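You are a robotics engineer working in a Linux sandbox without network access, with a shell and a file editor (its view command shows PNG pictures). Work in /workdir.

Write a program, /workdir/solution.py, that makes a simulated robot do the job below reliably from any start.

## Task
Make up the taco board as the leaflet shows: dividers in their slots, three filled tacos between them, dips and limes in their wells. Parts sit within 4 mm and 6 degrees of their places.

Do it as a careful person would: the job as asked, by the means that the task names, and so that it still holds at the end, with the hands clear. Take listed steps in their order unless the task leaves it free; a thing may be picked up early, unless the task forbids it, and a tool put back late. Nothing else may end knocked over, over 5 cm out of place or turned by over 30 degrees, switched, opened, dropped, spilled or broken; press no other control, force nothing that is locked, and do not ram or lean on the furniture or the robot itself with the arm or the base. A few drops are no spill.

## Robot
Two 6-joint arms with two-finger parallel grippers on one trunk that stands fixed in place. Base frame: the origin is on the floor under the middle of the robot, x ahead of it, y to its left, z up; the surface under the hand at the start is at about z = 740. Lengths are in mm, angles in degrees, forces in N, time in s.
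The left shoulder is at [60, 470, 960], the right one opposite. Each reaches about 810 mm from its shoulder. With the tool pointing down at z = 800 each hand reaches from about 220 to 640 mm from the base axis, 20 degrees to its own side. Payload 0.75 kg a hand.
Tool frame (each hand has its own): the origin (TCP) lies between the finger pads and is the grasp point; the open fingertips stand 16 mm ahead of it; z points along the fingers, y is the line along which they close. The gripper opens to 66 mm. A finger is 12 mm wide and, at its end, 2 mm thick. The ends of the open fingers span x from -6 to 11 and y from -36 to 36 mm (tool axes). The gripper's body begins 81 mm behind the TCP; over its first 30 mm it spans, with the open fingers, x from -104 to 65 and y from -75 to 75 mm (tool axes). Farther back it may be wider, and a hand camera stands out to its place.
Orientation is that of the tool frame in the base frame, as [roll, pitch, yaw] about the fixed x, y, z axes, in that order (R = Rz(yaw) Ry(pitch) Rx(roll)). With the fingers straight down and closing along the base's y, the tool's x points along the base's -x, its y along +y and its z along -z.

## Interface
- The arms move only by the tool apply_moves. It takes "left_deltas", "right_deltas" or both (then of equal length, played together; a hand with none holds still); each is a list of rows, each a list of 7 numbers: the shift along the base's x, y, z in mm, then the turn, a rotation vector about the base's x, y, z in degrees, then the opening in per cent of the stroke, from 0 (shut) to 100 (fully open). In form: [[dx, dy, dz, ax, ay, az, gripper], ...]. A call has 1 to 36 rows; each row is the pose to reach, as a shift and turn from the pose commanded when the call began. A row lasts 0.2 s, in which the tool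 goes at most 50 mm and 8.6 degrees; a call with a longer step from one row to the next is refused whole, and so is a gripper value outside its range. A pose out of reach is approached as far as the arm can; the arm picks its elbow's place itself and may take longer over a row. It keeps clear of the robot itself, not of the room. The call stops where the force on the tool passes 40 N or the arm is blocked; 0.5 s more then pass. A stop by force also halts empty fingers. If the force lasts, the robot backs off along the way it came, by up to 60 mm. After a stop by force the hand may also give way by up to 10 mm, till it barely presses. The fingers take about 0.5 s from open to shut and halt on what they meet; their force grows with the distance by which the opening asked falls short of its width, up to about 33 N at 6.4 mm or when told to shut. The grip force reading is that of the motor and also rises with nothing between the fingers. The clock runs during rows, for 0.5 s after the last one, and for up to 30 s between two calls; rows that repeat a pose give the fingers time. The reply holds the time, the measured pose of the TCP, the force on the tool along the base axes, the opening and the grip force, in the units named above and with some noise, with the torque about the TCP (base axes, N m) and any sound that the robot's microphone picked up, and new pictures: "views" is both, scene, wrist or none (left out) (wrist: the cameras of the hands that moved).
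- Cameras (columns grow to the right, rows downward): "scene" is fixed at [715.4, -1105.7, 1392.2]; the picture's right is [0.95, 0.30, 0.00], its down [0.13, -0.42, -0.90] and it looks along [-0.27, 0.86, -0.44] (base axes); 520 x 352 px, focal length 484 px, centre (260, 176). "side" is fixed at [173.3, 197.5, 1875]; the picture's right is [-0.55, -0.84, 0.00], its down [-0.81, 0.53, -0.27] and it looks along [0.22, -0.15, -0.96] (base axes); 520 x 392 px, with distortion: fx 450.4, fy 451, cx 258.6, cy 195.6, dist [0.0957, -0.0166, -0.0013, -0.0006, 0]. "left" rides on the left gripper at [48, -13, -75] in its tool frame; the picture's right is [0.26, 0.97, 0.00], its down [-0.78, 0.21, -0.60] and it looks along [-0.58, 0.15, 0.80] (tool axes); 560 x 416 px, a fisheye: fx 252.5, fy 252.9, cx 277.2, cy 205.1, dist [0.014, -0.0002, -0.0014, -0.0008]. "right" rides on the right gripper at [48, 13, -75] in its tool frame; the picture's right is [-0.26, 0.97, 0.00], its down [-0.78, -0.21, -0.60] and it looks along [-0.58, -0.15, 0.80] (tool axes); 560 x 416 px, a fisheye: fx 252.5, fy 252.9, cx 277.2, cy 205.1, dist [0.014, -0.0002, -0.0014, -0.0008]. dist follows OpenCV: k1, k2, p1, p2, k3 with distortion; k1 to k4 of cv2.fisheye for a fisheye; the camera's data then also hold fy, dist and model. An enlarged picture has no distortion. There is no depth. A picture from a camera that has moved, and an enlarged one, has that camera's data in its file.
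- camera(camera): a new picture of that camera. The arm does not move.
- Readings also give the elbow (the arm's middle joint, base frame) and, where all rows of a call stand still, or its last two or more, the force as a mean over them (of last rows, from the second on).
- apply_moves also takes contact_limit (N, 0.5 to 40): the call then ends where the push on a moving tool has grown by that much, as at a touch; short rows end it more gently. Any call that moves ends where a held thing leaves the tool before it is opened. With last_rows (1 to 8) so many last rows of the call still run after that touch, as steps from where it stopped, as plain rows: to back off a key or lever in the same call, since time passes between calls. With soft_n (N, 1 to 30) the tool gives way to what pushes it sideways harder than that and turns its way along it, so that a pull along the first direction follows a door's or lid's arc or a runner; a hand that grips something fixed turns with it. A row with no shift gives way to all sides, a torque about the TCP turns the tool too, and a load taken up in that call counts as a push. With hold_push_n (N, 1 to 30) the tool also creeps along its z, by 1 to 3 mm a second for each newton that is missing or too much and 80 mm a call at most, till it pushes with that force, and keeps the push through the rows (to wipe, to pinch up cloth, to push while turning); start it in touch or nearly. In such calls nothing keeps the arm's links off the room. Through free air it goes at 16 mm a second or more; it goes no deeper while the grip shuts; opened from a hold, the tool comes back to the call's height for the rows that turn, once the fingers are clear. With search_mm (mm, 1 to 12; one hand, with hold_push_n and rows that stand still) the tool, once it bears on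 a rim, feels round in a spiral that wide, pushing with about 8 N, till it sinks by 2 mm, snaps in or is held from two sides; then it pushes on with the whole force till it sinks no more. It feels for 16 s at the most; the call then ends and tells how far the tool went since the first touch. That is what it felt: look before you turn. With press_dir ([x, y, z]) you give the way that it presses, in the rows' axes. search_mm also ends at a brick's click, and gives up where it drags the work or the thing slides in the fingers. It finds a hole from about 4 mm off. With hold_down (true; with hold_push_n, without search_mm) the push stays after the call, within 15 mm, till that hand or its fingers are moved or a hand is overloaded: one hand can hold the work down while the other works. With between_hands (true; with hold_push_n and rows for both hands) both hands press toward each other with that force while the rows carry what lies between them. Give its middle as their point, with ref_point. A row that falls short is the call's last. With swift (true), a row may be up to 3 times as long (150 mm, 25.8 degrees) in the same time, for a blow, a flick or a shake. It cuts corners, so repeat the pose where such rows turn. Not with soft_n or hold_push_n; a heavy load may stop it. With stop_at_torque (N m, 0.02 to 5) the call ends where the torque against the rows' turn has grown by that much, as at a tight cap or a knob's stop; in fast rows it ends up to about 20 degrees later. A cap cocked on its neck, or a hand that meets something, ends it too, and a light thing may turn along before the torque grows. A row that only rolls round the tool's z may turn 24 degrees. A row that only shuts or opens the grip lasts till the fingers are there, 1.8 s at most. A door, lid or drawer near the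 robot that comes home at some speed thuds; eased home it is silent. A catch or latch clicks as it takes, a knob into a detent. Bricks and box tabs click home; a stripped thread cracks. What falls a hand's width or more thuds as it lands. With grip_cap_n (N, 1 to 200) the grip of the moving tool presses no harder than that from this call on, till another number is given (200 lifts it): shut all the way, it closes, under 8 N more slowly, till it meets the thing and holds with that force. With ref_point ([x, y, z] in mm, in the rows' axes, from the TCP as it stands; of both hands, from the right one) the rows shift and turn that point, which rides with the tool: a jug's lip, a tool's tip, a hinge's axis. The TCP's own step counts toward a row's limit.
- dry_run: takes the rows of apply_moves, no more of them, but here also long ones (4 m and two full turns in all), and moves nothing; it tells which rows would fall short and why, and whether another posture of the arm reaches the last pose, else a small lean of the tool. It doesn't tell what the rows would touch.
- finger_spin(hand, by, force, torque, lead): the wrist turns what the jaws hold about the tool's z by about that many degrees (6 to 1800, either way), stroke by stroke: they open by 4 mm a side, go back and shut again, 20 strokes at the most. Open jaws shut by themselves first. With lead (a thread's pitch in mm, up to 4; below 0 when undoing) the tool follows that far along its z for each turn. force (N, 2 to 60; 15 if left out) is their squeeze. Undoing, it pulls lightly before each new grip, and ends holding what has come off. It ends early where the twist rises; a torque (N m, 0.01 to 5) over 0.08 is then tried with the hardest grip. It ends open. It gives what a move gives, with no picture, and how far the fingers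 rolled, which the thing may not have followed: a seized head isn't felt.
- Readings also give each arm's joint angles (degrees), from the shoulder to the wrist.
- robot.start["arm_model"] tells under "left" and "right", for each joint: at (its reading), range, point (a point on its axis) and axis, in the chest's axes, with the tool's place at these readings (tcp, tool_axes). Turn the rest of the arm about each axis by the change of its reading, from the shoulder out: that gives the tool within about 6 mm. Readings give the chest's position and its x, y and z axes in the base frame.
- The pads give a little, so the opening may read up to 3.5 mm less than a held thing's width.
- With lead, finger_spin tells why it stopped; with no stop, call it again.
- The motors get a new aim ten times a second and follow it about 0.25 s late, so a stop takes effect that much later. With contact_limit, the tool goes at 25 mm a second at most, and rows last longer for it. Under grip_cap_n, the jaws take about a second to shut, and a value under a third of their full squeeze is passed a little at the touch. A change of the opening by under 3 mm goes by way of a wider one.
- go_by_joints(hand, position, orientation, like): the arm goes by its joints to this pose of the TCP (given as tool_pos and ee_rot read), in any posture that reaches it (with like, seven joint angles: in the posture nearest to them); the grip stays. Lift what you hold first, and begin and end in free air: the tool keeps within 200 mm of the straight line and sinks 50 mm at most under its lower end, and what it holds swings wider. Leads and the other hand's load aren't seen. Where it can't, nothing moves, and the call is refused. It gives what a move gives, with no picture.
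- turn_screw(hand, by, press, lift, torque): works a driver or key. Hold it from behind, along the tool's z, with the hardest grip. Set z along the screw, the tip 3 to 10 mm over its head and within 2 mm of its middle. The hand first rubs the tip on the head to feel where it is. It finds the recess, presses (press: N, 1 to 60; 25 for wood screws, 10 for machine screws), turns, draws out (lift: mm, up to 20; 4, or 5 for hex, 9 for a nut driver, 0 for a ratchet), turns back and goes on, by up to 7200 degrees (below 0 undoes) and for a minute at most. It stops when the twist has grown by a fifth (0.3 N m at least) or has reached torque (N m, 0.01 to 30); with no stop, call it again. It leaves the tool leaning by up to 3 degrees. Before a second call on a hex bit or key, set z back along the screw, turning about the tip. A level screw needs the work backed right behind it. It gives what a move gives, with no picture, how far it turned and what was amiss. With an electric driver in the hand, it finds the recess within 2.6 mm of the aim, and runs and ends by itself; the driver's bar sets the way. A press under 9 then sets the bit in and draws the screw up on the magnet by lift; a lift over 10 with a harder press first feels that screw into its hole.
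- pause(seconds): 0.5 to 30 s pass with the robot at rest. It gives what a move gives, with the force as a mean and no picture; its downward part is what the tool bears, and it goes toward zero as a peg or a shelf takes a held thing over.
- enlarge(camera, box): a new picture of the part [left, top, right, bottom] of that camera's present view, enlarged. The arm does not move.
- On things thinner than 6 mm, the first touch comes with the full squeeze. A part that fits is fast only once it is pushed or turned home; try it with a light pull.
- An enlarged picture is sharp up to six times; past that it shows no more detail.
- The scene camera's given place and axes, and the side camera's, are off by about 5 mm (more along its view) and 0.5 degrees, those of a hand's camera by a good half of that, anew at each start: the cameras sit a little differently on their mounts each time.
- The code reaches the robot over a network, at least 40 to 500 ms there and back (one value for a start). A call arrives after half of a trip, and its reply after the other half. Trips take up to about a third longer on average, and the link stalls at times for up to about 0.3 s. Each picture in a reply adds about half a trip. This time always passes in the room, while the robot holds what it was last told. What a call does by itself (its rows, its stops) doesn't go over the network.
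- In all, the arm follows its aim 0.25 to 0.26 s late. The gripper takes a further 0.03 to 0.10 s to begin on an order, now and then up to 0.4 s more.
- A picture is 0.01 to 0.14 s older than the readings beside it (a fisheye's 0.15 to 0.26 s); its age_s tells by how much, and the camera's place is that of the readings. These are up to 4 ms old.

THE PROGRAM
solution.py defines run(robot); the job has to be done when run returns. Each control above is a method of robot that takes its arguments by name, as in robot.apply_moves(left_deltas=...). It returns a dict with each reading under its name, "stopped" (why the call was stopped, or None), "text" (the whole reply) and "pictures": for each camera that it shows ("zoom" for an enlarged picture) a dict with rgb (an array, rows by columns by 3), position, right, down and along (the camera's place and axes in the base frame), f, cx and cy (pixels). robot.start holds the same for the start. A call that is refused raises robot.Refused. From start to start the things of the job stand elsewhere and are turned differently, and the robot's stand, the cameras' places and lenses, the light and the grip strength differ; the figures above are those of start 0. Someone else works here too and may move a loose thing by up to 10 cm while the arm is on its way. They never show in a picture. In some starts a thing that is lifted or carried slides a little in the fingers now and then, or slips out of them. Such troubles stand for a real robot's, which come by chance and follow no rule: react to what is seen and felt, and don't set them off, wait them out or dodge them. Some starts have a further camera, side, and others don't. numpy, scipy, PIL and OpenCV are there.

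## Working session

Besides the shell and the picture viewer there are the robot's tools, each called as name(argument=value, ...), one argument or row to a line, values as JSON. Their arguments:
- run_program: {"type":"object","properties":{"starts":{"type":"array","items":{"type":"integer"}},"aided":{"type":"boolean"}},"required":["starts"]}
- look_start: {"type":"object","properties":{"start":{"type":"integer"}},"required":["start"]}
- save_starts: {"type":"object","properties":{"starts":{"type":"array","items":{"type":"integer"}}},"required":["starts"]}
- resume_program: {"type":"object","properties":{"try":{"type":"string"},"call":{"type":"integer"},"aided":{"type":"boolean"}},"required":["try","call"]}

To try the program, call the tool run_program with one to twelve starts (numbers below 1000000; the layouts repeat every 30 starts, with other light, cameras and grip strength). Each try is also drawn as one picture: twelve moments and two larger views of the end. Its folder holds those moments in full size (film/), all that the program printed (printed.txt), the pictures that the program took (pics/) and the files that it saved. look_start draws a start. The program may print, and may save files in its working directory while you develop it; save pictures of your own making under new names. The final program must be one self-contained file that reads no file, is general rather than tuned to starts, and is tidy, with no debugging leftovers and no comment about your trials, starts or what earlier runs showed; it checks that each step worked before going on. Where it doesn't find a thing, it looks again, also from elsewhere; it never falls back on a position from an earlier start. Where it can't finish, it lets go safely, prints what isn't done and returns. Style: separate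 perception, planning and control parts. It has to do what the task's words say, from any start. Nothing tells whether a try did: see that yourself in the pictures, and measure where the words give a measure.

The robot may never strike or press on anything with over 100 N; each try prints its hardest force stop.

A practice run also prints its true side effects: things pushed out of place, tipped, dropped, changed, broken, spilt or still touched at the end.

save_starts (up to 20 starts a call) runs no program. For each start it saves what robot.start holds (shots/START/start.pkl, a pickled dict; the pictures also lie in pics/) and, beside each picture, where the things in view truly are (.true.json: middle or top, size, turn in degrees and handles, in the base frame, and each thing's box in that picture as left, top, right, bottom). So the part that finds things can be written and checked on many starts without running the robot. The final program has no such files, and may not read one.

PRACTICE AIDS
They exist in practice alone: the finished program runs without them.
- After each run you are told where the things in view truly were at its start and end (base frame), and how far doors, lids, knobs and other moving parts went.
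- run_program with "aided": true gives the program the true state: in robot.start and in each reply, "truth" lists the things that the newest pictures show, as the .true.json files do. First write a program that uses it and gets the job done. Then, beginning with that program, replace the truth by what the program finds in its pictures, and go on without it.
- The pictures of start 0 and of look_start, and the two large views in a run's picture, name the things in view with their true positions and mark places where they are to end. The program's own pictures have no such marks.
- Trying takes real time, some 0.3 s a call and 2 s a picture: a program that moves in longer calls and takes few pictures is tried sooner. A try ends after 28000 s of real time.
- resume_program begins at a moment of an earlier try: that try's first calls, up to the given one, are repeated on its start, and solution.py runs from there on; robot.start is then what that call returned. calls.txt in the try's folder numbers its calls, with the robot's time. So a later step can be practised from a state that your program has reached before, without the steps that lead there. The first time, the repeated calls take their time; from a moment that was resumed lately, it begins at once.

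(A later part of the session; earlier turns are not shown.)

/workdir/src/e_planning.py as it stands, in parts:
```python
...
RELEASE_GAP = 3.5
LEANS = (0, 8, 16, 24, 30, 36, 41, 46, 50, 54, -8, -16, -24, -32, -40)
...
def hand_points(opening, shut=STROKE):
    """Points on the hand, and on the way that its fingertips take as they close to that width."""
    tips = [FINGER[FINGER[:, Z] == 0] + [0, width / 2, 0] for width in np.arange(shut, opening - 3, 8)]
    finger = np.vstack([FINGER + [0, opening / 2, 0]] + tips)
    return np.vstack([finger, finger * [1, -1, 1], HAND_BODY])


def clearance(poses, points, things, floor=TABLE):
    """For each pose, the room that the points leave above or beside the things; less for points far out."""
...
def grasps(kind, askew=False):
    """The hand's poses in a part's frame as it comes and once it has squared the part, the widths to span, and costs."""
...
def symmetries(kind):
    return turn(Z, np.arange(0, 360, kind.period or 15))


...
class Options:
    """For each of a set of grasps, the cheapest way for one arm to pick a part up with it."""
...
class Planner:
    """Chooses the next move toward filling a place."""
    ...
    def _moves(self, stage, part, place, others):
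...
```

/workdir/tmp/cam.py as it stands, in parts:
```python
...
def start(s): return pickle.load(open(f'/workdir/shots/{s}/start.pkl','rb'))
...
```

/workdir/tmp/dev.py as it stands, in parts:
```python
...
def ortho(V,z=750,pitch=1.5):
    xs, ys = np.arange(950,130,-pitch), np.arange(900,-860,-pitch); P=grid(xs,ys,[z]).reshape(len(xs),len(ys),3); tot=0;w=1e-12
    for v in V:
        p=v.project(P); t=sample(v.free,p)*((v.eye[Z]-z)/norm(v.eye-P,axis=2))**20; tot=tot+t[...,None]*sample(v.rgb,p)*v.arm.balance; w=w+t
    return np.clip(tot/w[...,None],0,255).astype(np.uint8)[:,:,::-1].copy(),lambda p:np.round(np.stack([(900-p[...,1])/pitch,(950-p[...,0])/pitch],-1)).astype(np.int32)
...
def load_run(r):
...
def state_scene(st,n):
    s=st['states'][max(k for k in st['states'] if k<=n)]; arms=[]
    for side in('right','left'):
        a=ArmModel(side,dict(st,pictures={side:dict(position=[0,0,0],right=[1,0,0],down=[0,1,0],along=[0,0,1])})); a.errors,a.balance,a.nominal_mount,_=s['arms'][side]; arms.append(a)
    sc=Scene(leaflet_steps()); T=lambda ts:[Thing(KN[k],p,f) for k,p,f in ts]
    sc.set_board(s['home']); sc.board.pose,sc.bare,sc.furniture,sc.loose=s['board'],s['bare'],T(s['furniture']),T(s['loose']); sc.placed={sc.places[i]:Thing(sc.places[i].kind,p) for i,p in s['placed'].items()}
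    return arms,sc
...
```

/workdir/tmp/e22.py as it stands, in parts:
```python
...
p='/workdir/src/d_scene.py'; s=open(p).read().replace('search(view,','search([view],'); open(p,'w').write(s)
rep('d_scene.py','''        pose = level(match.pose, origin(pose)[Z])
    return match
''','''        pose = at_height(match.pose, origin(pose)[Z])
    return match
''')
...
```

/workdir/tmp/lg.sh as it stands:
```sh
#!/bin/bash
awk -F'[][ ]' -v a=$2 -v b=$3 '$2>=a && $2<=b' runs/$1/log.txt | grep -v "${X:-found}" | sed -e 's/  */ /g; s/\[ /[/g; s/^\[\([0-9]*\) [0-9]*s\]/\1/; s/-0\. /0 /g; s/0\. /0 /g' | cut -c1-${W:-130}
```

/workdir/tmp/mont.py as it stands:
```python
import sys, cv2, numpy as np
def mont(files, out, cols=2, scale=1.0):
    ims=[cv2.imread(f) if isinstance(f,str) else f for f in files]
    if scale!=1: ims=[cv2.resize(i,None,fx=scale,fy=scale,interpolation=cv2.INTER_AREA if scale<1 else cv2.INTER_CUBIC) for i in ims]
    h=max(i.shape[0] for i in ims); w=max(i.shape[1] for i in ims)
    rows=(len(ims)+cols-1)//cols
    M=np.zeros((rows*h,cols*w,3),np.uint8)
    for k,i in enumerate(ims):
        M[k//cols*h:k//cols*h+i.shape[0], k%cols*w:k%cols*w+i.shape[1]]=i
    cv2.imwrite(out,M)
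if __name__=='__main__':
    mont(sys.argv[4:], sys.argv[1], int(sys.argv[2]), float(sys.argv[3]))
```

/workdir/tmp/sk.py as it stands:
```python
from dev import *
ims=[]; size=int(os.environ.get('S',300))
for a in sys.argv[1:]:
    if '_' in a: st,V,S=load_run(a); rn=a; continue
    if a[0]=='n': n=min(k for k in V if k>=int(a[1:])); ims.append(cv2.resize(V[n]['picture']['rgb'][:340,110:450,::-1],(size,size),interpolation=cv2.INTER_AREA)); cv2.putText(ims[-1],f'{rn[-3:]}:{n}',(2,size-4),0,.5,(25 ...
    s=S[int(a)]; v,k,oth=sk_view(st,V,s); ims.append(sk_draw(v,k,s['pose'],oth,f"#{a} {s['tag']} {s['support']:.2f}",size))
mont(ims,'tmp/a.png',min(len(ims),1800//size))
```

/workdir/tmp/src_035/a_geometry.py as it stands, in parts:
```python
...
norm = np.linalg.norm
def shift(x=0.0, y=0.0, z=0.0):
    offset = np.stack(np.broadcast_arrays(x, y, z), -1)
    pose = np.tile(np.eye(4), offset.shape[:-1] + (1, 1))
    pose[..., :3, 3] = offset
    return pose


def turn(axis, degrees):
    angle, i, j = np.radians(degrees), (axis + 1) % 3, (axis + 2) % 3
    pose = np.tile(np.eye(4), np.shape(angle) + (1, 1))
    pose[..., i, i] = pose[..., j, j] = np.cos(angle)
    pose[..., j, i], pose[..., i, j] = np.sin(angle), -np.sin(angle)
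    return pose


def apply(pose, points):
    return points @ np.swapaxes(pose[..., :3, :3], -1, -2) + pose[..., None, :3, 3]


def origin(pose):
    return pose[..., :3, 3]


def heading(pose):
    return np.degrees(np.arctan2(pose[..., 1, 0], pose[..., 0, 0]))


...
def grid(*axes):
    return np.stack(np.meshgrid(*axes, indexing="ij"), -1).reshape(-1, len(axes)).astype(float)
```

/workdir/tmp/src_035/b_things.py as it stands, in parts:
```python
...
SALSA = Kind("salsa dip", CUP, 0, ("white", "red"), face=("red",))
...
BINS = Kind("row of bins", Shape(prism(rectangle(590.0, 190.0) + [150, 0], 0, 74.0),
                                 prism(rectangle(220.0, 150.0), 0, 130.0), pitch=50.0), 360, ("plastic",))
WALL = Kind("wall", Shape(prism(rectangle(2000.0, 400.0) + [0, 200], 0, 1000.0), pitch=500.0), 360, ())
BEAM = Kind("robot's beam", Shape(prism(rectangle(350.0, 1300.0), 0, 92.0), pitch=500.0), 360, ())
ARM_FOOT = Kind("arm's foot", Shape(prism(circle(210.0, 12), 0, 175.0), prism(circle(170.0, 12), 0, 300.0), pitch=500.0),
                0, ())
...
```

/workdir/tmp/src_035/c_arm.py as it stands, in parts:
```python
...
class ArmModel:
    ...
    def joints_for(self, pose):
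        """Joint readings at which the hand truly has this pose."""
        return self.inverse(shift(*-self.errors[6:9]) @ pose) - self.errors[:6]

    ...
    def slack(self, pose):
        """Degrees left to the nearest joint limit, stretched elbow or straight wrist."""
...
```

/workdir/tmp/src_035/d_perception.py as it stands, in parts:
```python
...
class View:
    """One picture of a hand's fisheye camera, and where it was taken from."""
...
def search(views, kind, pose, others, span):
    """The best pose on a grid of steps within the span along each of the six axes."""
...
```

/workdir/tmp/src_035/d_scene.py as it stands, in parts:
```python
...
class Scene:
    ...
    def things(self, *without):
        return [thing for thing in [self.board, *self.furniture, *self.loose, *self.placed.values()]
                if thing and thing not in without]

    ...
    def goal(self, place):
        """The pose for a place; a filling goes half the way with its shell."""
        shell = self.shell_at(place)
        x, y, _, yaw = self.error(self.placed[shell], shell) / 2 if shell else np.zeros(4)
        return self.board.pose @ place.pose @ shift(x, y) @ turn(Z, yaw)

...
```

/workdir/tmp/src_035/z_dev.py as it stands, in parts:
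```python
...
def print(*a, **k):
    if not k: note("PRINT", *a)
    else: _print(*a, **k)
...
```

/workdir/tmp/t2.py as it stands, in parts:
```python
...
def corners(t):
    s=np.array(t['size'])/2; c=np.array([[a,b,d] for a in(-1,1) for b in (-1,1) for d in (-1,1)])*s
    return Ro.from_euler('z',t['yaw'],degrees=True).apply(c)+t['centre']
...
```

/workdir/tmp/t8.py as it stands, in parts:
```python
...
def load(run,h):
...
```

View /workdir/tmp/a.png

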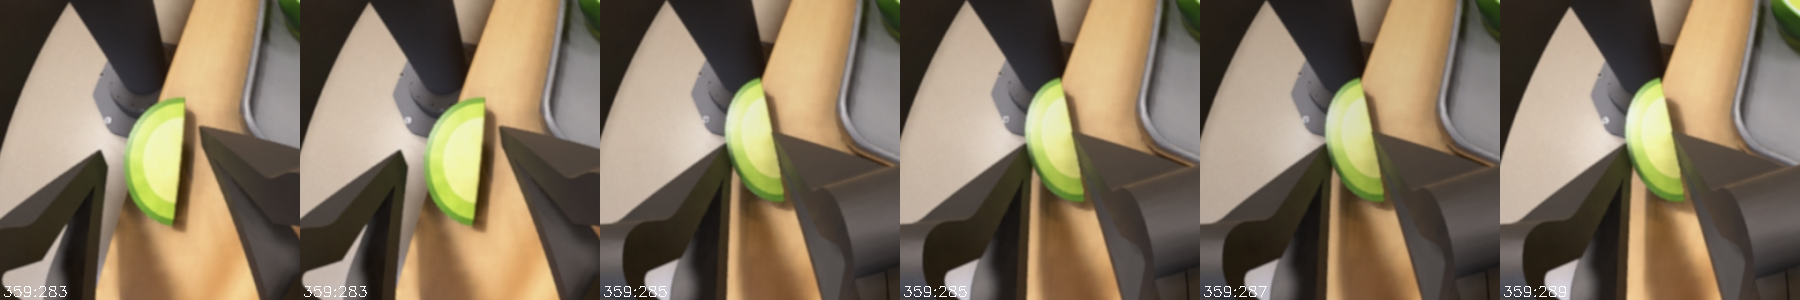

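```bash
cd /workdir; export OMP_NUM_THREADS=1; cat > tmp/t41.py <<'E'
from dev import *
st,V,S=load_run('035_*384'); arms,sc=state_scene(st,422); A={a.side:a for a in arms}
views=[View(A[d['side']],d['joints'],d['opening'],d['picture']) for n,d in V.items() if 409<n<=421]
im,to=ortho(views,765,0.8)
for t in sc.things():
    if t.kind in (WALL,BEAM,ARM_FOOT): continue
    for cov in ([t.kind.shape.corners] if t.kind is not BINS else [t.kind.shape.corners[:8],t.kind.shape.corners[8:]]):
        cv2.polylines(im,[cv2.convexHull(to(apply(t.pose,cov)))],True,(255,0,255),1)
cv2.imwrite('tmp/a.png',im[150:850,1100:1900])
part=[p for p in sc.loose if p.kind is SALSA][0]; others=sc.things(part)
print([(t.kind.name,origin(t.pose),round(heading(t.pose))) for t in sc.furniture+sc.loose])
for arm in arms:
    for ask in (False,True):
        o=Options(arm,part,others,ask); print(arm.side,ask,np.sort(o.costs)[:4])
place=[p for p in sc.places if p.kind is SALSA][0]
pl=Planner(arms,sc)
for stage in ('direct','relay','askew'): print(stage,[round(m.cost,1) for m in pl._moves(stage,part,place,others)][:10])
E
python3 tmp/t41.py; grep -h "move salsa" runs/*_start24/log.txt runs/*_start54/log.txt runs/*_start324/log.txt runs/*_start354/log.txt 2>/dev/null| sed 's/  */ /g'; grep "found salsa" runs/035_*384/log.txt
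```

```text
[('tray', array([499.67, 482.33, 740.  ]), 1), ('tray', array([ 500.33, -173.  ,  740.  ]), 0), ('leaflet', array([786.92, 165.91, 740.  ]), -4), ('row of bins', array([692.81, 738.91, 740.  ]), 0), ('row of bins', array([ 705.68, -424.46,  740.  ]), -1), ('wall', array([  0.  , 838.91, 740.  ]), 0), ("robot's beam", array([  0.,   0., 740.]), 0), ("arm's foot", array([ 60., 470., 740.]), 0), ("arm's foot", array([  60., -470.,  740.]), 0), ('cream dip', array([ 419.78, -387.64,  740.  ]), 0), ('salsa dip', array([ 577.35, -284.52,  744.  ]), 0)]
right False [0.44 0.45 0.57 0.64]
right True [0.44 0.45 0.57 0.64]
left False [inf inf inf inf]
left True [inf inf inf inf]
direct [np.float64(inf), np.float64(inf)]
relay []
askew []
[25 125s] found salsa dip [ 576.7 -277.4  744. ] -0.0 0.0 0.97
[421 1677s] found salsa dip [ 577.4 -284.5  744. ] -0.0 0.0 0.96
[434 1732s] found salsa dip [ 574. -277.  744.] 0.0 0.0 0.94
[447 1788s] found salsa dip [ 575.6 -283.2  744. ] 0.0 0.0 0.94
```

View /workdir/tmp/a.png

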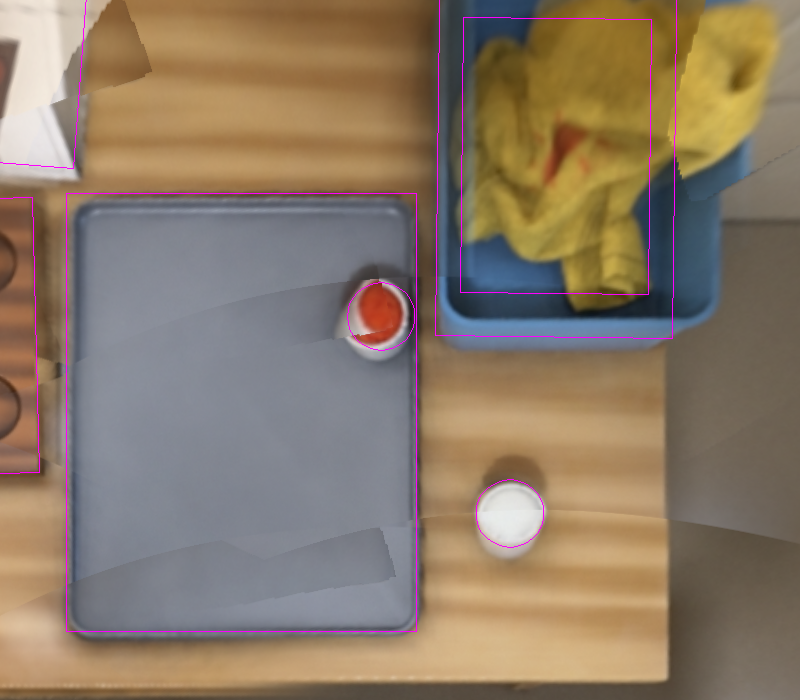

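```bash
cd /workdir; export OMP_NUM_THREADS=1; cat > tmp/t41.py <<'E'
from dev import *
st,V,S=load_run('035_*384'); arms,sc=state_scene(st,422); A={a.side:a for a in arms}
part=[p for p in sc.loose if p.kind is SALSA][0]; others=sc.things(part)
place=[p for p in sc.places if p.kind is SALSA][0]; goal=sc.goal(place); print(origin(goal),origin(sc.board.pose),heading(sc.board.pose))
hands=grasps(SALSA)[0]; goals=goal@symmetries(SALSA); P=(goals[:,None]@hands)
for arm in arms:
    print(arm.side,'radius',norm((origin(goal)-arm.shoulder)[:2]))
    flat=P.reshape(-1,4,4); s0=arm.slack(flat).reshape(24,-1); s1=arm.slack(shift(z=45)@flat).reshape(24,-1)
    room=clearance(flat,hand_points(54+RELEASE_GAP),others).reshape(24,-1); room4=clearance(shift(z=3.9)@flat,hand_points(54+RELEASE_GAP),others).reshape(24,-1)
    for i in range(24):
        ok=np.flatnonzero(s0[i]>-3)
        if len(ok): print(i*15,[(LEANS[j],round(s0[i,j]),round(s1[i,j]),round(room[i,j]),round(room4[i,j])) for j in ok][:6])
E
python3 tmp/t41.py | head -40; ls -d runs/*_start{24,54,84,324,354} 2>/dev/null; cat src/c_arm.py | sed -n 20,86p
```

```text
[621.09  32.87 754.53] [558.18 151.37 740.5 ] 1.4054064444933754
right radius 753.4597472128564
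30 [(54, -2, 3, 8, 10)]
45 [(54, -1, 4, 8, 12)]
left radius 711.2720955180379
120 [(-40, 2, 6, -14, -11)]
135 [(-40, -1, -2, -5, -3)]
150 [(-40, 5, 8, -9, -6)]
165 [(-40, 1, 5, -7, -6)]
285 [(50, -1, 4, -11, -11), (54, 0, 5, -14, -12)]
300 [(36, -2, 1, -2, -2), (41, 3, 7, -8, -4), (46, 5, 10, -9, -9), (50, 6, 11, -10, -8), (54, 7, 12, -14, -12)]
315 [(36, 2, 6, -4, -2), (41, 6, 11, -5, -4), (46, 8, 13, -7, -6), (50, 3, 7, -10, -6), (54, -2, 1, -15, -12)]
330 [(36, 2, 6, -9, -5), (41, 6, 10, -9, -7), (46, 8, 13, -9, -9), (50, 6, 9, -12, -9), (54, 1, 4, -13, -13)]
345 [(41, 1, 6, -7, -7), (46, 4, 9, -7, -7), (50, 5, 10, -7, -7), (54, 6, 11, -7, -7)]
runs/020_start54
runs/022_start54
runs/024_start324
runs/029_start354
runs/030_start354
runs/031_start354
runs/032_start354
runs/033_start354
runs/034_start354
        self.side = side
        self.sign = 1 if side == "left" else -1
        self.shoulder = np.array([60.0, 470.0 * self.sign, 960.0])
        self.errors = np.zeros(len(ERROR_SPREAD))
        self.balance = np.ones(3)
        picture = start["pictures"][side]
        camera = shift(*picture["position"])
        camera[:3, :3] = Rotation.from_matrix(
            np.transpose([picture["right"], picture["down"], picture["along"]])).as_matrix()
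        self.nominal_mount = inv(self.read_pose(start)) @ camera

    def read_pose(self, reply):
        tool = shift(*reply[self.side + "_tool_pos"])
        tool[:3, :3] = Rotation.from_euler("xyz", reply[self.side + "_ee_rot"], degrees=True).as_matrix()
        return tool @ TOOL_TO_HAND

    def forward(self, joints):
        q = np.moveaxis(joints, -1, 0)
        return (shift(*self.shoulder) @ turn(Z, q[0]) @ turn(Y, q[1]) @ shift(z=UPPER_ARM)
                @ turn(Y, q[2]) @ shift(z=FOREARM) @ turn(Z, q[3]) @ turn(Y, q[4]) @ turn(Z, q[5])
                @ shift(z=HAND_LENGTH) @ turn(Y, 180.0))

    def inverse(self, pose):
        x, y, z = np.moveaxis(origin(pose) + HAND_LENGTH * pose[..., :3, Z] - self.shoulder, -1, 0)
        bend = (x * x + y * y + z * z - UPPER_ARM ** 2 - FOREARM ** 2) / (2 * UPPER_ARM * FOREARM)
        elbow = np.arccos(np.clip(bend, -1, 1))
        lift = np.arctan2(np.hypot(x, y), z) - np.arctan2(FOREARM * np.sin(elbow), UPPER_ARM + FOREARM * np.cos(elbow))
        swing = np.arctan2(y, x)
        wrist = turn(Y, -np.degrees(lift + elbow)) @ turn(Z, -np.degrees(swing)) @ pose @ turn(Y, 180.0)
        return np.degrees(np.stack([swing, lift, elbow,
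                                    np.arctan2(wrist[..., 1, 2], wrist[..., 0, 2]),
                                    np.arccos(np.clip(wrist[..., 2, 2], -1, 1)),
                                    np.arctan2(wrist[..., 2, 1], -wrist[..., 2, 0])], -1))

    def hand(self, joints, errors=None):
        """True pose of the hand at these joint readings."""
        errors = self.errors if errors is None else errors
        return shift(*errors[6:9]) @ self.forward(joints + errors[:6])

    def mount(self, errors=None):
        """True pose of the camera in the hand frame."""
        return nudged(self.nominal_mount, (self.errors if errors is None else errors)[9:])

    def camera(self, joints, errors=None):
        return self.hand(joints, errors) @ self.mount(errors)

    def joints_for(self, pose):
        """Joint readings at which the hand truly has this pose."""
        return self.inverse(shift(*-self.errors[6:9]) @ pose) - self.errors[:6]

    @staticmethod
    def sag(joints):
        """How far the arm's weight turns each joint beyond its order."""
        q = np.moveaxis(joints, -1, 0)
        angles = np.radians([q[1], q[1] + q[2], q[3], q[4]])
        (upper, fore, twist, bend), cos = np.sin(angles), np.cos(angles)
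        return np.stack([0 * upper, 0.1 + 1.05 * upper + 0.66 * fore, 0.39 * fore - 0.02, -0.64 * fore * twist * bend,
                         0.31 * (cos[1] * bend + fore * cos[2] * cos[3]), 0 * upper], -1)

    def slack(self, pose):
        """Degrees left to the nearest joint limit, stretched elbow or straight wrist."""
        joints = self.joints_for(pose)
        low = np.array([-80.0, -40.0, 15.0, -110.0, 10.0, -168.0])
        high = np.array([80.0, 80.5, 163.0, 110.0, 106.0, 168.0])
        return np.minimum(joints - low, high - joints).min(-1)
```

```bash
cd /workdir; export OMP_NUM_THREADS=1; sed -n 1,19p src/c_arm.py; cat > tmp/t42.py <<'E'
from dev import *
import re
B={}
for f in glob.glob('shots/*/pics/*.true.json'):
    n=int(f.split('/')[1])
    for t in json.load(open(f))['things']:
        if t['name']=='taco board': B[n]=(*t['centre'][:2],t['yaw']+90)
for f in sorted(glob.glob('runs/*/log.txt')):
    n=int(f.split('start')[1].split('/')[0]); m=re.search(r'calibrated \[(.*)\] (\S+)',open(f).read())
    if m and n not in B: B[n]=(*map(float,m[1].split()[:2]),float(m[2]))
pickle.dump(B,open('tmp/boards.pkl','wb'))
for l in range(30):
    out=[]
    for n,(x,y,a) in sorted(B.items()):
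        if n%30==l:
            p=apply(shift(x,y)@turn(Z,a),np.array([[60,-120,0.]]))[0]; out.append(f"({x:.0f},{y:.0f}|{np.hypot(p[0]-60,p[1]-470):.0f},{np.hypot(p[0]-60,p[1]+470):.0f})")
    print(l,*out[:7])
E
python3 tmp/t42.py
```

```text
# =============================================================================
# Model of an arm
# =============================================================================

# The hand frame lies between the fingertips: z points back to the wrist, x away
# from the hand's camera, y along the closing line.
TOOL_TO_HAND = shift(z=16.0) @ turn(Y, 180.0)
UPPER_ARM, FOREARM, HAND_LENGTH = 305.9, 300.0, 215.7
STROKE = 66.0

# How far an arm may differ from its readings: joint zeros, place of the shoulder,
# place and turn of the hand's camera.
ERROR_SPREAD = np.array([1.5, 1.0, 1.0, 3.0, 2.0, 3.0] + [7.0, 7.0, 4.0] + [2.5, 2.5, 4.0] + [0.3] * 3)


class ArmModel:
    """Kinematics of one arm, as read from its motors and as it truly stands."""

    def __init__(self, side, start):
0 (451,94|671,635) (451,94|671,635) (455,99|671,643) (456,99|672,643) (456,98|672,643)
1 (388,161|578,640) (388,161|578,640) (386,162|576,639) (387,161|577,639) (386,162|576,639)
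2 (535,106|721,701) (532,110|716,702) (532,110|716,702) (532,111|716,703) (529,110|715,701)
3 (413,101|643,625) (416,93|650,620) (419,93|652,621)
4 (507,212|632,757) (510,214|634,762) (511,215|635,763) (510,217|633,764) (509,214|634,761) (507,212|632,757)
5 (505,59|734,654) (502,54|736,650) (501,54|736,650) (501,54|735,650) (505,59|734,654)
6 (452,150|632,676) (450,151|629,674) (452,150|632,676)
7 (399,41|678,556) (405,43|680,562) (399,41|678,556) (405,45|678,562) (406,44|680,563)
8 (410,6|714,545) (410,4|716,544)
9 (513,43|749,642) (513,48|745,646) (513,49|744,646) (513,43|749,642)
10 (414,94|646,607) (414,94|646,607) (421,89|654,608)
11 (398,38|681,556) (395,42|676,555)
12 (424,98|649,617) (424,97|650,616) (425,96|651,616) (424,98|649,617)
13 (454,50|705,605) (463,57|707,620) (464,57|708,620)
14 (390,111|441,583) (390,111|441,583) (388,110|440,581)
15 (491,52|730,639) (491,53|728,637)
16 (485,56|721,633) (488,58|722,637)
17 (539,-3|804,653) (541,1|802,657) (541,0|803,656) (539,-3|804,653)
18 (468,97|679,645) (465,100|675,646) (465,100|675,645)
19 (429,100|649,615) (438,103|653,624) (439,104|653,624) (440,103|654,624)
20 (472,196|615,722) (470,190|616,714)
21 (473,92|687,647) (480,87|695,648) (479,86|695,647) (473,92|687,647) (473,92|687,647)
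22 (504,150|669,710) (505,148|671,710)
23 (464,95|680,647) (465,100|677,652)
24 (553,147|710,746) (555,150|709,751) (556,152|709,752) (555,152|709,752) (556,152|709,752)
25 (500,107|697,682) (504,106|700,684) (504,105|700,683)
26 (493,147|664,705) (496,150|665,708) (497,150|665,709)
27 (415,148|604,642) (418,148|605,642) (416,148|604,641)
28 (454,100|668,639) (452,102|666,640) (452,102|665,640)
29 (468,159|637,694) (464,159|634,689) (465,158|635,690)
```

```bash
cd /workdir; X='settle\|tray\|board board' W=330 tmp/lg.sh '035_*330' 352 401 | cut -c1-230 | grep -v "gauged\|opened"
```

```text
352 above [-0.4 0.4 -0.7] [0 0.1 -0.1] drop 0.0
353 down [0.9 1.3 2.8] [0 -0.4 -0.2]
354 rubbed [1.6 0.1 7. ] [0 -0.5 0.1]
355 #257 held salsa dip [0.3 0 0.3 0.1 -0.2 0 ] 0.54 0.63 0.71
356 above [-0.3 -0.1 0.2] [0.2 -0.1 -0.1] drop 0.0
357 down [0.9 1.5 3.1] [0.2 -0.4 -0.1]
358 rubbed [3.9 3.2 13. ] [0.2 -1. 0.1]
359 #259 held-slid salsa dip [-0.5 0.2 0.1 0 -0.7 0 ] 0.6 0.58 0.71
360 above [-0.1 0.5 -0.1] [0.1 -0.2 0 ] drop 0.0
361 down [1.2 1. 2.7] [-0.1 -0.9 0.1]
362 rubbed [1. 1.2 7.2] [0.1 -0.7 0 ]
363 #261 held salsa dip [-0.1 0 0.3 0 -0.3 0 ] 0.58 0.61 0.71
364 above [0 0.1 -0.9] [0 -0.2 0 ] drop 0.0
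365 down [-1.2 1.4 5.6] [0.2 0 0.3]
366 !! right hand out of reach, approached as far as the arm can: row 11 (row 11: joint 2 at its end (1 is at the shoulder); short by 7.0 mm and 0.0 degrees)
366 rubbed [0.9 3.3 4.7] [0.3 -0.2 0.2]
367 #263 held-slid salsa dip [-2.7 -0.3 2. 0.6 -1.4 0 ] 0.47 0.62 0.75
370 carried [0.8 -0.9 0.7] 51.8
370 #265 held salsa dip [-0.4 0.2 0.3 0.1 0.2 0 ] 0.65 0.62 0.75
373 PRINT Looking again: the salsa dip can't be placed as it is held.
373 move salsa dip right carry-final 0.85 66.0 [580.3 -312.9 744. ] [521.8 -20.5 753.6] [-45. 0 -16.] [1.4 -1.4 19. ]
374 #267 locate salsa dip [-0.3 -0.8 0.4 0 0 0 ] 0.53 0.77 1.0
376 #268 locate salsa dip [0.1 -0.5 1.3 0 0 0 ] 0.49 0.73 1.0
377 at grasp [2. -0.1 0.6] [-0.1 0 -0.2]
378 gripped 51.8 [1.2 1.9 -0.7]
379 carried [1.8 -0.5 1.8] 51.8
379 #269 held salsa dip [-0.5 0 1.3 -0.3 -0.1 0 ] 0.63 0.59 0.73
380 #271 held salsa dip [-0.1 0.2 0.2 -0.1 0 0 ] 0.69 0.64 0.73
381 above [-0.1 0.6 -0.8] [0 0.1 -0.1] drop 0.0
382 down [0.5 0.8 2.1] [0.1 -0.2 -0.2]
384 seat 0.56 [25.9 33.7 21.5 23.5 22.9 30.6 39.4]
384 #274 locate salsa dip [0.7 -0.7 0.9 0 0 0 ] 0.52 0.76 0.73
384 RESULT salsa dip [1.6 0.6 -0.7 0 ]
384 move cream dip right carry-final 2.23 66.0 [725.8 -217.4 740 ] [403. -25.4 754.4] [15. 0 -36.] [4. 1.1 20.8]
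385 #275 locate cream dip [0.1 -0.1 0.3 0 0 0 ] 0.58 0.63 1.0
387 #276 locate cream dip [0.3 -0.1 1. 0 0 0 ] 0.48 0.54 1.0
388 at grasp [-1.9 0.1 -2.9] [0.1 0.6 0 ]
389 gripped 51.9 [-1.8 0.8 -1.8]
390 carried [-0.8 1.8 1.8] 51.9
390 #277 held-slid cream dip [2.2 -0.6 -2. -0.5 3.7 0 ] 0.54 0.45 0.69
391 #279 held cream dip [-0.1 -0.1 0 -0.1 0.1 0 ] 0.53 0.38 0.68
392 above [-0.7 -0.2 -1.4] [0 0 0.2] drop 0.0
393 down [3.7 0.6 4.5] [0.2 -0.8 -0.5]
394 rubbed [4.5 0.1 2.9] [-0.1 -0.7 -0.3]
396 seat 0.61 [21.4 27.3 21.1 15.2 27.6 20.2 20.3]
396 #282 locate cream dip [1.4 0.5 0.9 0 0 0 ] 0.55 0.48 0.73
396 RESULT cream dip [1. 0.8 0.6 0 ]
400 #284 locate divider [-1. 0.2 0 0 0 0.4] 0.79 0.35 0.36
400 REVIEW divider [-0.3 -0.2 -0.2 0.1]
400 #286 locate divider [-1.3 -0.4 0 0 0 0.4] 0.87 0.35 0.47
400 REVIEW divider [-1.5 -0.5 0.3 0 ]
400 #288 locate divider [-1.1 0.5 0 0 0 0.5] 0.81 0.5 0.5
400 REVIEW divider [-0.9 0.2 0 0.1]
400 #290 locate divider [-0.7 -0.3 0 0 0 -0.4] 0.89 0.35 0.36
400 REVIEW divider [-0.8 -0.9 -0.2 -0.3]
400 #292 locate shell [1.3 0.6 0.3 0 0 0.2] 0.59 0.45 1.0
400 REVIEW shell [-0.7 -0.2 -0.2 -0.1]
400 #294 locate shell [-1.3 -0.4 0.3 0 0 0 ] 0.46 0.56 1.0
400 REVIEW shell [-0.2 -0.5 -0.1 0.4]
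400 #296 locate shell [-0.6 0.6 0.3 0 0 0.5] 0.54 0.51 1.0
400 REVIEW shell [-1. 0.4 -2.9 0 ]
400 #298 locate tomato slice [-0.3 0.4 0 0 0 -0.1] 0.63 0.96 1.0
400 REVIEW tomato slice [-0.2 1.1 0.4 -0.2]
400 #300 locate avocado slice [0.6 -0.1 0.1 0 0 -0.2] 0.52 0.67 1.0
400 REVIEW avocado slice [0.3 -0.5 -0.6 -1. ]
400 #302 locate tomato slice [-1.2 0.3 -0.1 0 0 -1.7] 0.45 0.85 1.0
400 REVIEW tomato slice [-1.4 0.2 -0.8 -1. ]
400 #304 locate lime [0.4 -1.2 0 0 0 0 ] 0.57 0.96 1.0
400 REVIEW lime [1.7 0.1 0.4 0 ]
400 #306 locate lime [0.5 -2.2 0 0 0 0 ] 0.55 0.96 1.0
400 REVIEW lime [1.6 1.5 -0.4 0 ]
400 #308 locate salsa dip [-2.2 -1. 0.2 0 0 0 ] 0.46 0.8 0.71
400 REVIEW salsa dip [2.5 -1.6 -0.7 0 ]
400 #310 locate cream dip [-0.6 -0.8 0.2 0 0 0 ] 0.72 0.7 0.72
400 REVIEW cream dip [0.4 0 0.6 0 ]
401 PRINT The taco board is made up.
401 end; wall 2287.06 cpu 156.48
```

```bash
cd /workdir; X='settle\|tray\|board board' W=330 tmp/lg.sh '035_*330' 330 351 | cut -c1-150 | grep -v "gauged\|opened" | tail -22; export OMP_NUM_THREADS=1; S=300 python3 tmp/sk.py '035_*330' 255 257 259 261 263 271; cat > tmp/t43.py <<'E'
import glob,re,collections,numpy as np
R=collections.defaultdict(list)
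for f in sorted(glob.glob('runs/0[23][0-9]_*/log.txt')):
    if int(f[5:8]) not in (24,25,29,35): continue
    for blk in re.split(r'(?=\[\d+ \d+s\] move )',open(f).read())[1:]:
        m=re.match(r'\[(\d+) \d+s\] move (.*?) (left|right) carry-final \S+ \S+ \[(.*?)\] \[(.*?)\] \[(.*?)\]',blk)
        if m and m[2] in('divider','lime','salsa dip','cream dip'):
            d=re.findall(r' down \[(.*?)\]',blk); r=re.findall(r' rubbed \[(.*?)\]',blk)
            if d: R[m[2][-3:]].append((len(d),len(r),float(m[6].split()[2]),f[14:17],m[1],float(d[0].split()[2]),float((r if len(r)==len(d) else d)[-1].split()[2])))
for k,v in R.items():
    print(k,len(v),sorted(collections.Counter(x[:2] for x in v).items()),[x[2:5] for x in v if x[0]>2]); print('  first down z',np.histogram([x[5] for x in v],np.arange(-4,14))[0],' last z',np.histogram([x[6] for x in v],np.arange(-4,14))[0])
E
python3 tmp/t43.py
```

```text
331 #246 locate salsa dip [0.5 0 1.7 0 0 0 ] 0.49 0.71 1.0
332 at grasp [-0.4 -0.4 -0.3] [-0.1 0.1 -0.2]
333 gripped 51.9 [-1. -0.2 -0.9]
334 carried [0 -0.7 -0.3] 51.9
334 #247 held salsa dip [-0.2 -0.2 1.6 -0.1 -0.4 0 ] 0.64 0.62 0.7
335 #249 held salsa dip [-0.2 0.1 0.3 0 0 0 ] 0.68 0.58 0.7
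337 above [0.4 0.3 -0.6] [0 0 -0.1] drop 0.0
338 down [1.2 1. 2.8] [0 -0.3 -0.1]
339 rubbed [0.9 1.7 6.4] [0.1 -0.7 0 ]
340 #251 held salsa dip [-1.1 -0.2 0.8 0.1 -0.3 0 ] 0.56 0.64 0.71
342 above [-0.1 -0.3 -0.3] [-0.1 0 0 ] drop 0.0
343 down [0.3 0.2 2.9] [0 -0.2 -0.2]
344 rubbed [1.4 1.5 7.2] [0.1 -0.6 0.1]
345 #253 held salsa dip [-0.7 -0.2 0.8 0.1 -0.4 0 ] 0.58 0.58 0.71
346 above [0.5 0.4 0.5] [0.1 -0.1 0.2] drop 0.0
347 down [1.1 1.5 2.9] [-0.1 -0.7 0.2]
348 rubbed [2.4 2. 8.4] [-0.1 -0.8 -0.2]
349 #255 held salsa dip [-0.2 -0.1 0.2 0 -0.2 0 ] 0.65 0.62 0.71
der 179 [((1, 0), 129), ((1, 1), 39), ((2, 1), 9), ((2, 2), 1), ((5, 4), 1)] [(-41.0, '347', '64')]
  first down z [ 0  0  2 32 90  5  3  8  1  2  6  9  8  9  3  0  0]  last z [  0   1   3  42 107  21   5   0   0   0   0   0   0   0   0   0   0]
ime 78 [((1, 0), 72), ((1, 1), 6)] []
  first down z [ 0  1 28 28  9  5  2  2  0  3  0  0  0  0  0  0  0]  last z [ 0  1 29 31 10  5  1  0  1  0  0  0  0  0  0  0  0]
dip 77 [((1, 0), 65), ((1, 1), 8), ((3, 2), 1), ((4, 3), 1), ((4, 4), 1), ((7, 7), 1)] [(-16.0, '318', '349'), (-16.0, '321', '382'), (-24.0, '347', '380'), (-16.0, '330', '328')]
  first down z [ 0  0  1  2  5 46 18  2  1  0  1  0  0  0  0  1  0]  last z [ 0  0  1  2  5 49 18  1  1  0  0  0  0  0  0  0  0]
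```

View /workdir/tmp/a.png

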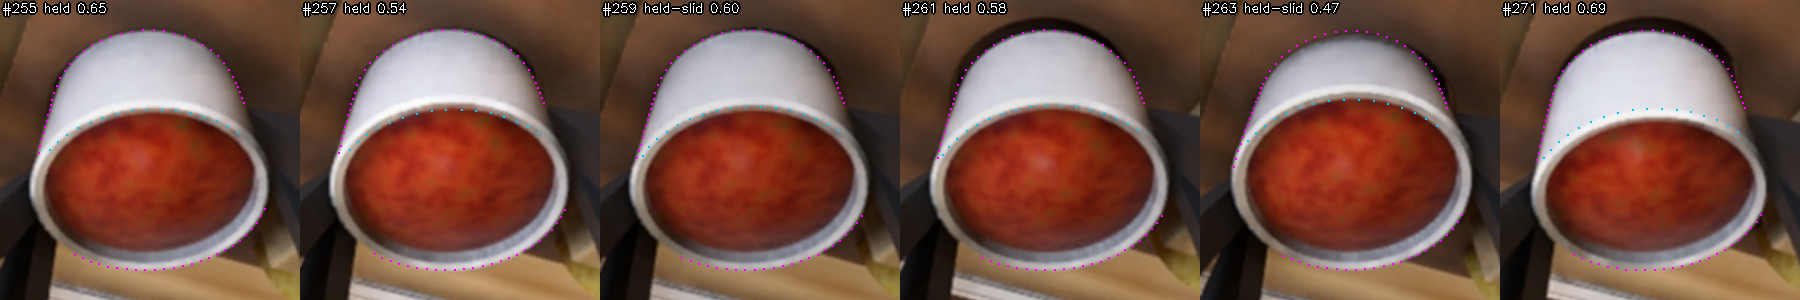

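```bash
cd /workdir; export OMP_NUM_THREADS=1; cat > tmp/t41.py <<'E'
from dev import *
st,V,S=load_run('035_*384'); arms,sc=state_scene(st,422); A={a.side:a for a in arms}
part=[p for p in sc.loose if p.kind is SALSA][0]; others=sc.things(part)
place=[p for p in sc.places if p.kind is SALSA][0]; goal=sc.goal(place)
print([a.errors[:9] for a in arms])
for arm in arms:
  for lift,depth in ((0,7),(4,7),(4,4)):
    yaw,lean=grid(np.arange(0,360,3),np.r_[np.arange(-50,-25,2),np.arange(26,64,2)]).T
    P=goal@turn(Z,yaw)@shift(z=25+lift+2.5*np.sin(np.radians(abs(lean))))@turn(Y,-lean)@shift(z=-depth); P=shift(z=4)@P
    s=arm.slack(P); r=clearance(P,hand_points(57.5),others); m=np.minimum(s,r/2); 
    for i in np.argsort(-m)[:2]: print(arm.side,lift,depth,'yaw',yaw[i],'lean',lean[i],'slack',round(s[i],1),'room',round(r[i],1),arm.joints_for(P[i]).round())
for r in ('024_*324','029_*354','022_*54'):
    try:
        st,V,S=load_run(r); arms2,sc2=state_scene(st,60); g=sc2.goal([p for p in sc2.places if p.kind is SALSA][0]); P=(g@symmetries(SALSA))[:,None]@grasps(SALSA)[0]; print(r,arms2[0].slack(P).max())
    except Exception as e: print(r,e)
E
python3 tmp/t41.py | head -40; python3 - <<'E'
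import pickle
s=pickle.load(open('/workdir/shots/0/start.pkl','rb'))
for j in s['arm_model']['right']['joints'] if 'joints' in s['arm_model']['right'] else s['arm_model']['right']: print(j.get('range') if isinstance(j,dict) else j,end=' ')
E
```

```text
[array([-1.86, -0.3 , -0.24,  6.26, -0.17,  3.29,  1.54,  0.36,  0.56]), array([ 0.43, -0.  , -0.15,  0.49, -0.22,  1.73, -1.54, -0.36, -0.38])]
right 0 7 yaw 42.0 lean 56.0 slack 0.4 room 12.2 [ 43.  80.  33.   1.  12. -12.]
right 0 7 yaw 39.0 lean 56.0 slack 0.4 room 12.2 [ 44.  80.  33. -14.  12.   6.]
right 4 7 yaw 42.0 lean 56.0 slack 1.0 room 13.7 [ 43.  80.  33.   1.  12. -12.]
right 4 7 yaw 39.0 lean 56.0 slack 1.0 room 13.0 [ 44.  80.  33. -14.  12.   5.]
right 4 4 yaw 48.0 lean 58.0 slack 1.8 room 17.3 [ 41.  79.  36.  38.  12. -52.]
right 4 4 yaw 33.0 lean 58.0 slack 1.8 room 13.2 [ 46.  79.  36. -51.  12.  46.]
left 0 7 yaw 318.0 lean 34.0 slack 0.8 room -1.0 [-38.  80.  21.  -3.  45.   3.]
left 0 7 yaw 315.0 lean 34.0 slack 0.5 room -1.6 [-37.  80.  21.  -6.  46.   8.]
left 4 7 yaw 321.0 lean 34.0 slack 1.3 room -0.5 [-38.  79.  21.  -0.  46.  -2.]
left 4 7 yaw 321.0 lean 36.0 slack 3.6 room -0.9 [-38.  77.  27.  -0.  40.  -2.]
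left 4 4 yaw 126.0 lean -42.0 slack 7.0 room -0.1 [ -35.   74.   36.  -24.   32. -148.]
left 4 4 yaw 309.0 lean 42.0 slack 7.6 room -0.5 [-35.  73.  37. -20.  30.  26.]
024_*324 -0.7059900121719949
029_*354 -0.7762518918079024
022_*54 -0.34174488048255114
at range point axis slides tcp tool_axes 
```

```bash
cd /workdir; grep -H "move avocado" runs/0[12]*_start{29,59,89,329}/log.txt 2>/dev/null | sed 's/  */ /g; s/.log.txt//' | cut -c6-170; echo; grep -H -E "\] move .* drag " runs/0{24,25,29,35}_*/log.txt | sed -E 's/  */ /g; s/.log.txt:\[[0-9]+ [0-9]+s\] move//; s/runs.0//; s/start//; s/\[ /[/g; s/ 74[0-9.]* ?\]/]/g' | cut -d']' -f1,2 | tr '\n' '|'; cat tmp/ed.py; grep -n "def hull_planes" -A4 src/*.py
```

```text
029_start329:[277 1127s] move avocado slice right carry 7.61 44.0 [ 234.9 -334.7 740. ] [448.9 36.4 764.2] [18. 0. 40.] [-2. 0. 6.3]
029_start329:[287 1168s] move avocado slice left carry-final 1.06 39.0 [449.9 36.3 764.2] [495.3 194.4 798.8] [-0. 0. -8.] [0.4 0. 4.4]

24_300 tomato slice left drag 4.24 8.0 [614.4 69.] [614.4 199.|24_301 tomato slice right drag 6.92 8.0 [196.4 -258.6] [196.4 -468.6|24_301 tomato slice right drag 4.89 8.0 [194. -311.] [194. -341.|24_301 tomato slice right drag 4.58 8.0 [194.6 -333.5] [246.5 -363.5|24_305 meat right drag 5.63 8.0 [752.3 -284.7] [700.4 -314.7|24_305 tomato slice right drag 0.96 8.0 [302.4 -303.6] [292.4 -320.9|24_319 meat right drag 7.49 8.0 [719.2 -180.1] [667.2 -210.1|24_319 meat right drag 4.5 8.0 [666. -209.5] [666. -249.5|25_309 avocado slice right drag 0.65 8.0 [313.8 -286.4] [293.8 -286.4|25_311 meat left drag 6.36 8.0 [418.6 69.6 764. ] [508.6 68.9 764. |25_312 meat left drag 4.94 8.0 [611.1 26.] [611.1 136.|25_316 tomato slice right drag 0.58 8.0 [302.4 -206.] [322.4 -206.|29_325 lying divider right drag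 4.24 8.0 [365. -8.6] [367.2 -78.6|29_325 lying divider right drag 4.23 8.0 [369.7 8.2] [369.7 -81.8|29_325 lying divider right drag 0.92 8.0 [310.9 -197.] [267.6 -172.|29_325 lying divider right drag 0.58 8.0 [304.2 -211.] [286.9 -221.|29_325 lying divider right drag 0.81 8.0 [301.6 -214.2] [266.9 -194.2|29_326 cheese right drag 10.56 8.0 [662.4 -124.5] [682.4 -159.1|29_327 cheese right drag 6.33 8.0 [199.3 -169.7] [201.4 30.2|29_327 cheese left drag 1.44 8.0 [201.4 28.2] [261.4 28.2|29_328 meat right drag 6.5 8.0 [601. -1.] [601.2 -31.|29_328 cheese right drag 7.47 8.0 [651.5 -180.5] [651.5 -230.5|29_328 avocado slice right drag 1.29 8.0 [561.6 -348.8] [586.6 -305.5|29_334 cheese right drag 1.06 8.0 [478.7 -10.8] [468.7 -28.1|29_354 meat right drag 12.94 8.0 [750.8 -224.] [724.8 -239.|29_354 meat right drag 9.37 8.0 [757.8 -220.4] [717.8 -220.5|35_330 tomato slice left drag 3.85 8.0 [614.4 68.6] [610.6 198.5|35_330 tomato slice left drag 3.98 8.0 [613.4 68.] [608.7 227.9|35_331 tomato slice right drag 6.93 8.0 [196.1 -259.8] [196.1 -469.8|35_331 tomato slice right drag 8.02 8.0 [191.5 -252.7] [191.5 -462.7|35_331 tomato slice right drag 7.46 8.0 [190.2 -267.5] [190.2 -347.5|35_331 tomato slice right drag 6.62 8.0 [192.3 -318.9] [192.3 -468.9|35_331 tomato slice right drag 4.69 8.0 [191.7 -318.2] [191.7 -348.2|35_331 tomato slice right drag 4.71 8.0 [191.8 -317.6] [191.7 -347.6|35_331 tomato slice right drag 2.03 8.0 [194.3 -317.9] [272.2 -272.9|35_331 tomato slice right drag 3.85 8.0 [203.4 -316.2] [255.4 -346.2|35_332 meat right drag 9.78 8.0 [732.7 -241.1] [717.7 -267.1|35_335 meat right drag 5.89 8.0 [753.1 -285.] [718.5 -305.|35_335 tomato slice right drag 0.9 8.0 [301.1 -305.8] [266.4 -285.8|35_337 tomato slice right drag 0.69 8.0 [280.4 -158.1] [270.4 -175.4|35_337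 tomato slice right drag 0.71 8.0 [272.3 -429.9] [282.3 -447.3|35_342 meat left drag 4.94 8.0 [611.1 26.8] [591.1 61.4|35_342 meat on its side left drag 0.83 0.0 [538.3 481.4] [522.6 466.|35_349 meat right drag 7.54 8.0 [719.1 -180.1] [684.1 -240.7|35_349 meat right drag 1.69 8.0 [641. -275.5] [591. -276.1|35_349 avocado slice right drag 1.07 8.0 [307.5 -99.9] [333.5 -114.9|35_359 avocado slice right drag 6.2 8.0 [407.4 -395.4] [407.3 -435.4|35_364 meat left drag 8.63 8.0 [663.5 64.9] [663.5 334.9|35_384 meat right drag 12.32 8.0 [751.2 -224.2] [721.2 -224.2|35_384 tomato slice right drag 0.64 8.0 [306.3 -244.6] [289. -234.6|def sub(p,a,b,new):
    p='/workdir/src/'+p; s=open(p).read(); i=s.index(a); j=s.index(b,i+1) if b else len(s); open(p,'w').write(s[:i]+new+s[j:])
def rep(p,a,b):
    p='/workdir/src/'+p; s=open(p).read(); assert s.count(a)==1,(a,s.count(a)); open(p,'w').write(s.replace(a,b))
src/b_things.py:32:def hull_planes(corners):
src/b_things.py-33-    return np.unique(ConvexHull(corners).equations.round(5), axis=0)
src/b_things.py-34-
src/b_things.py-35-
src/b_things.py-36-class Shape:
```

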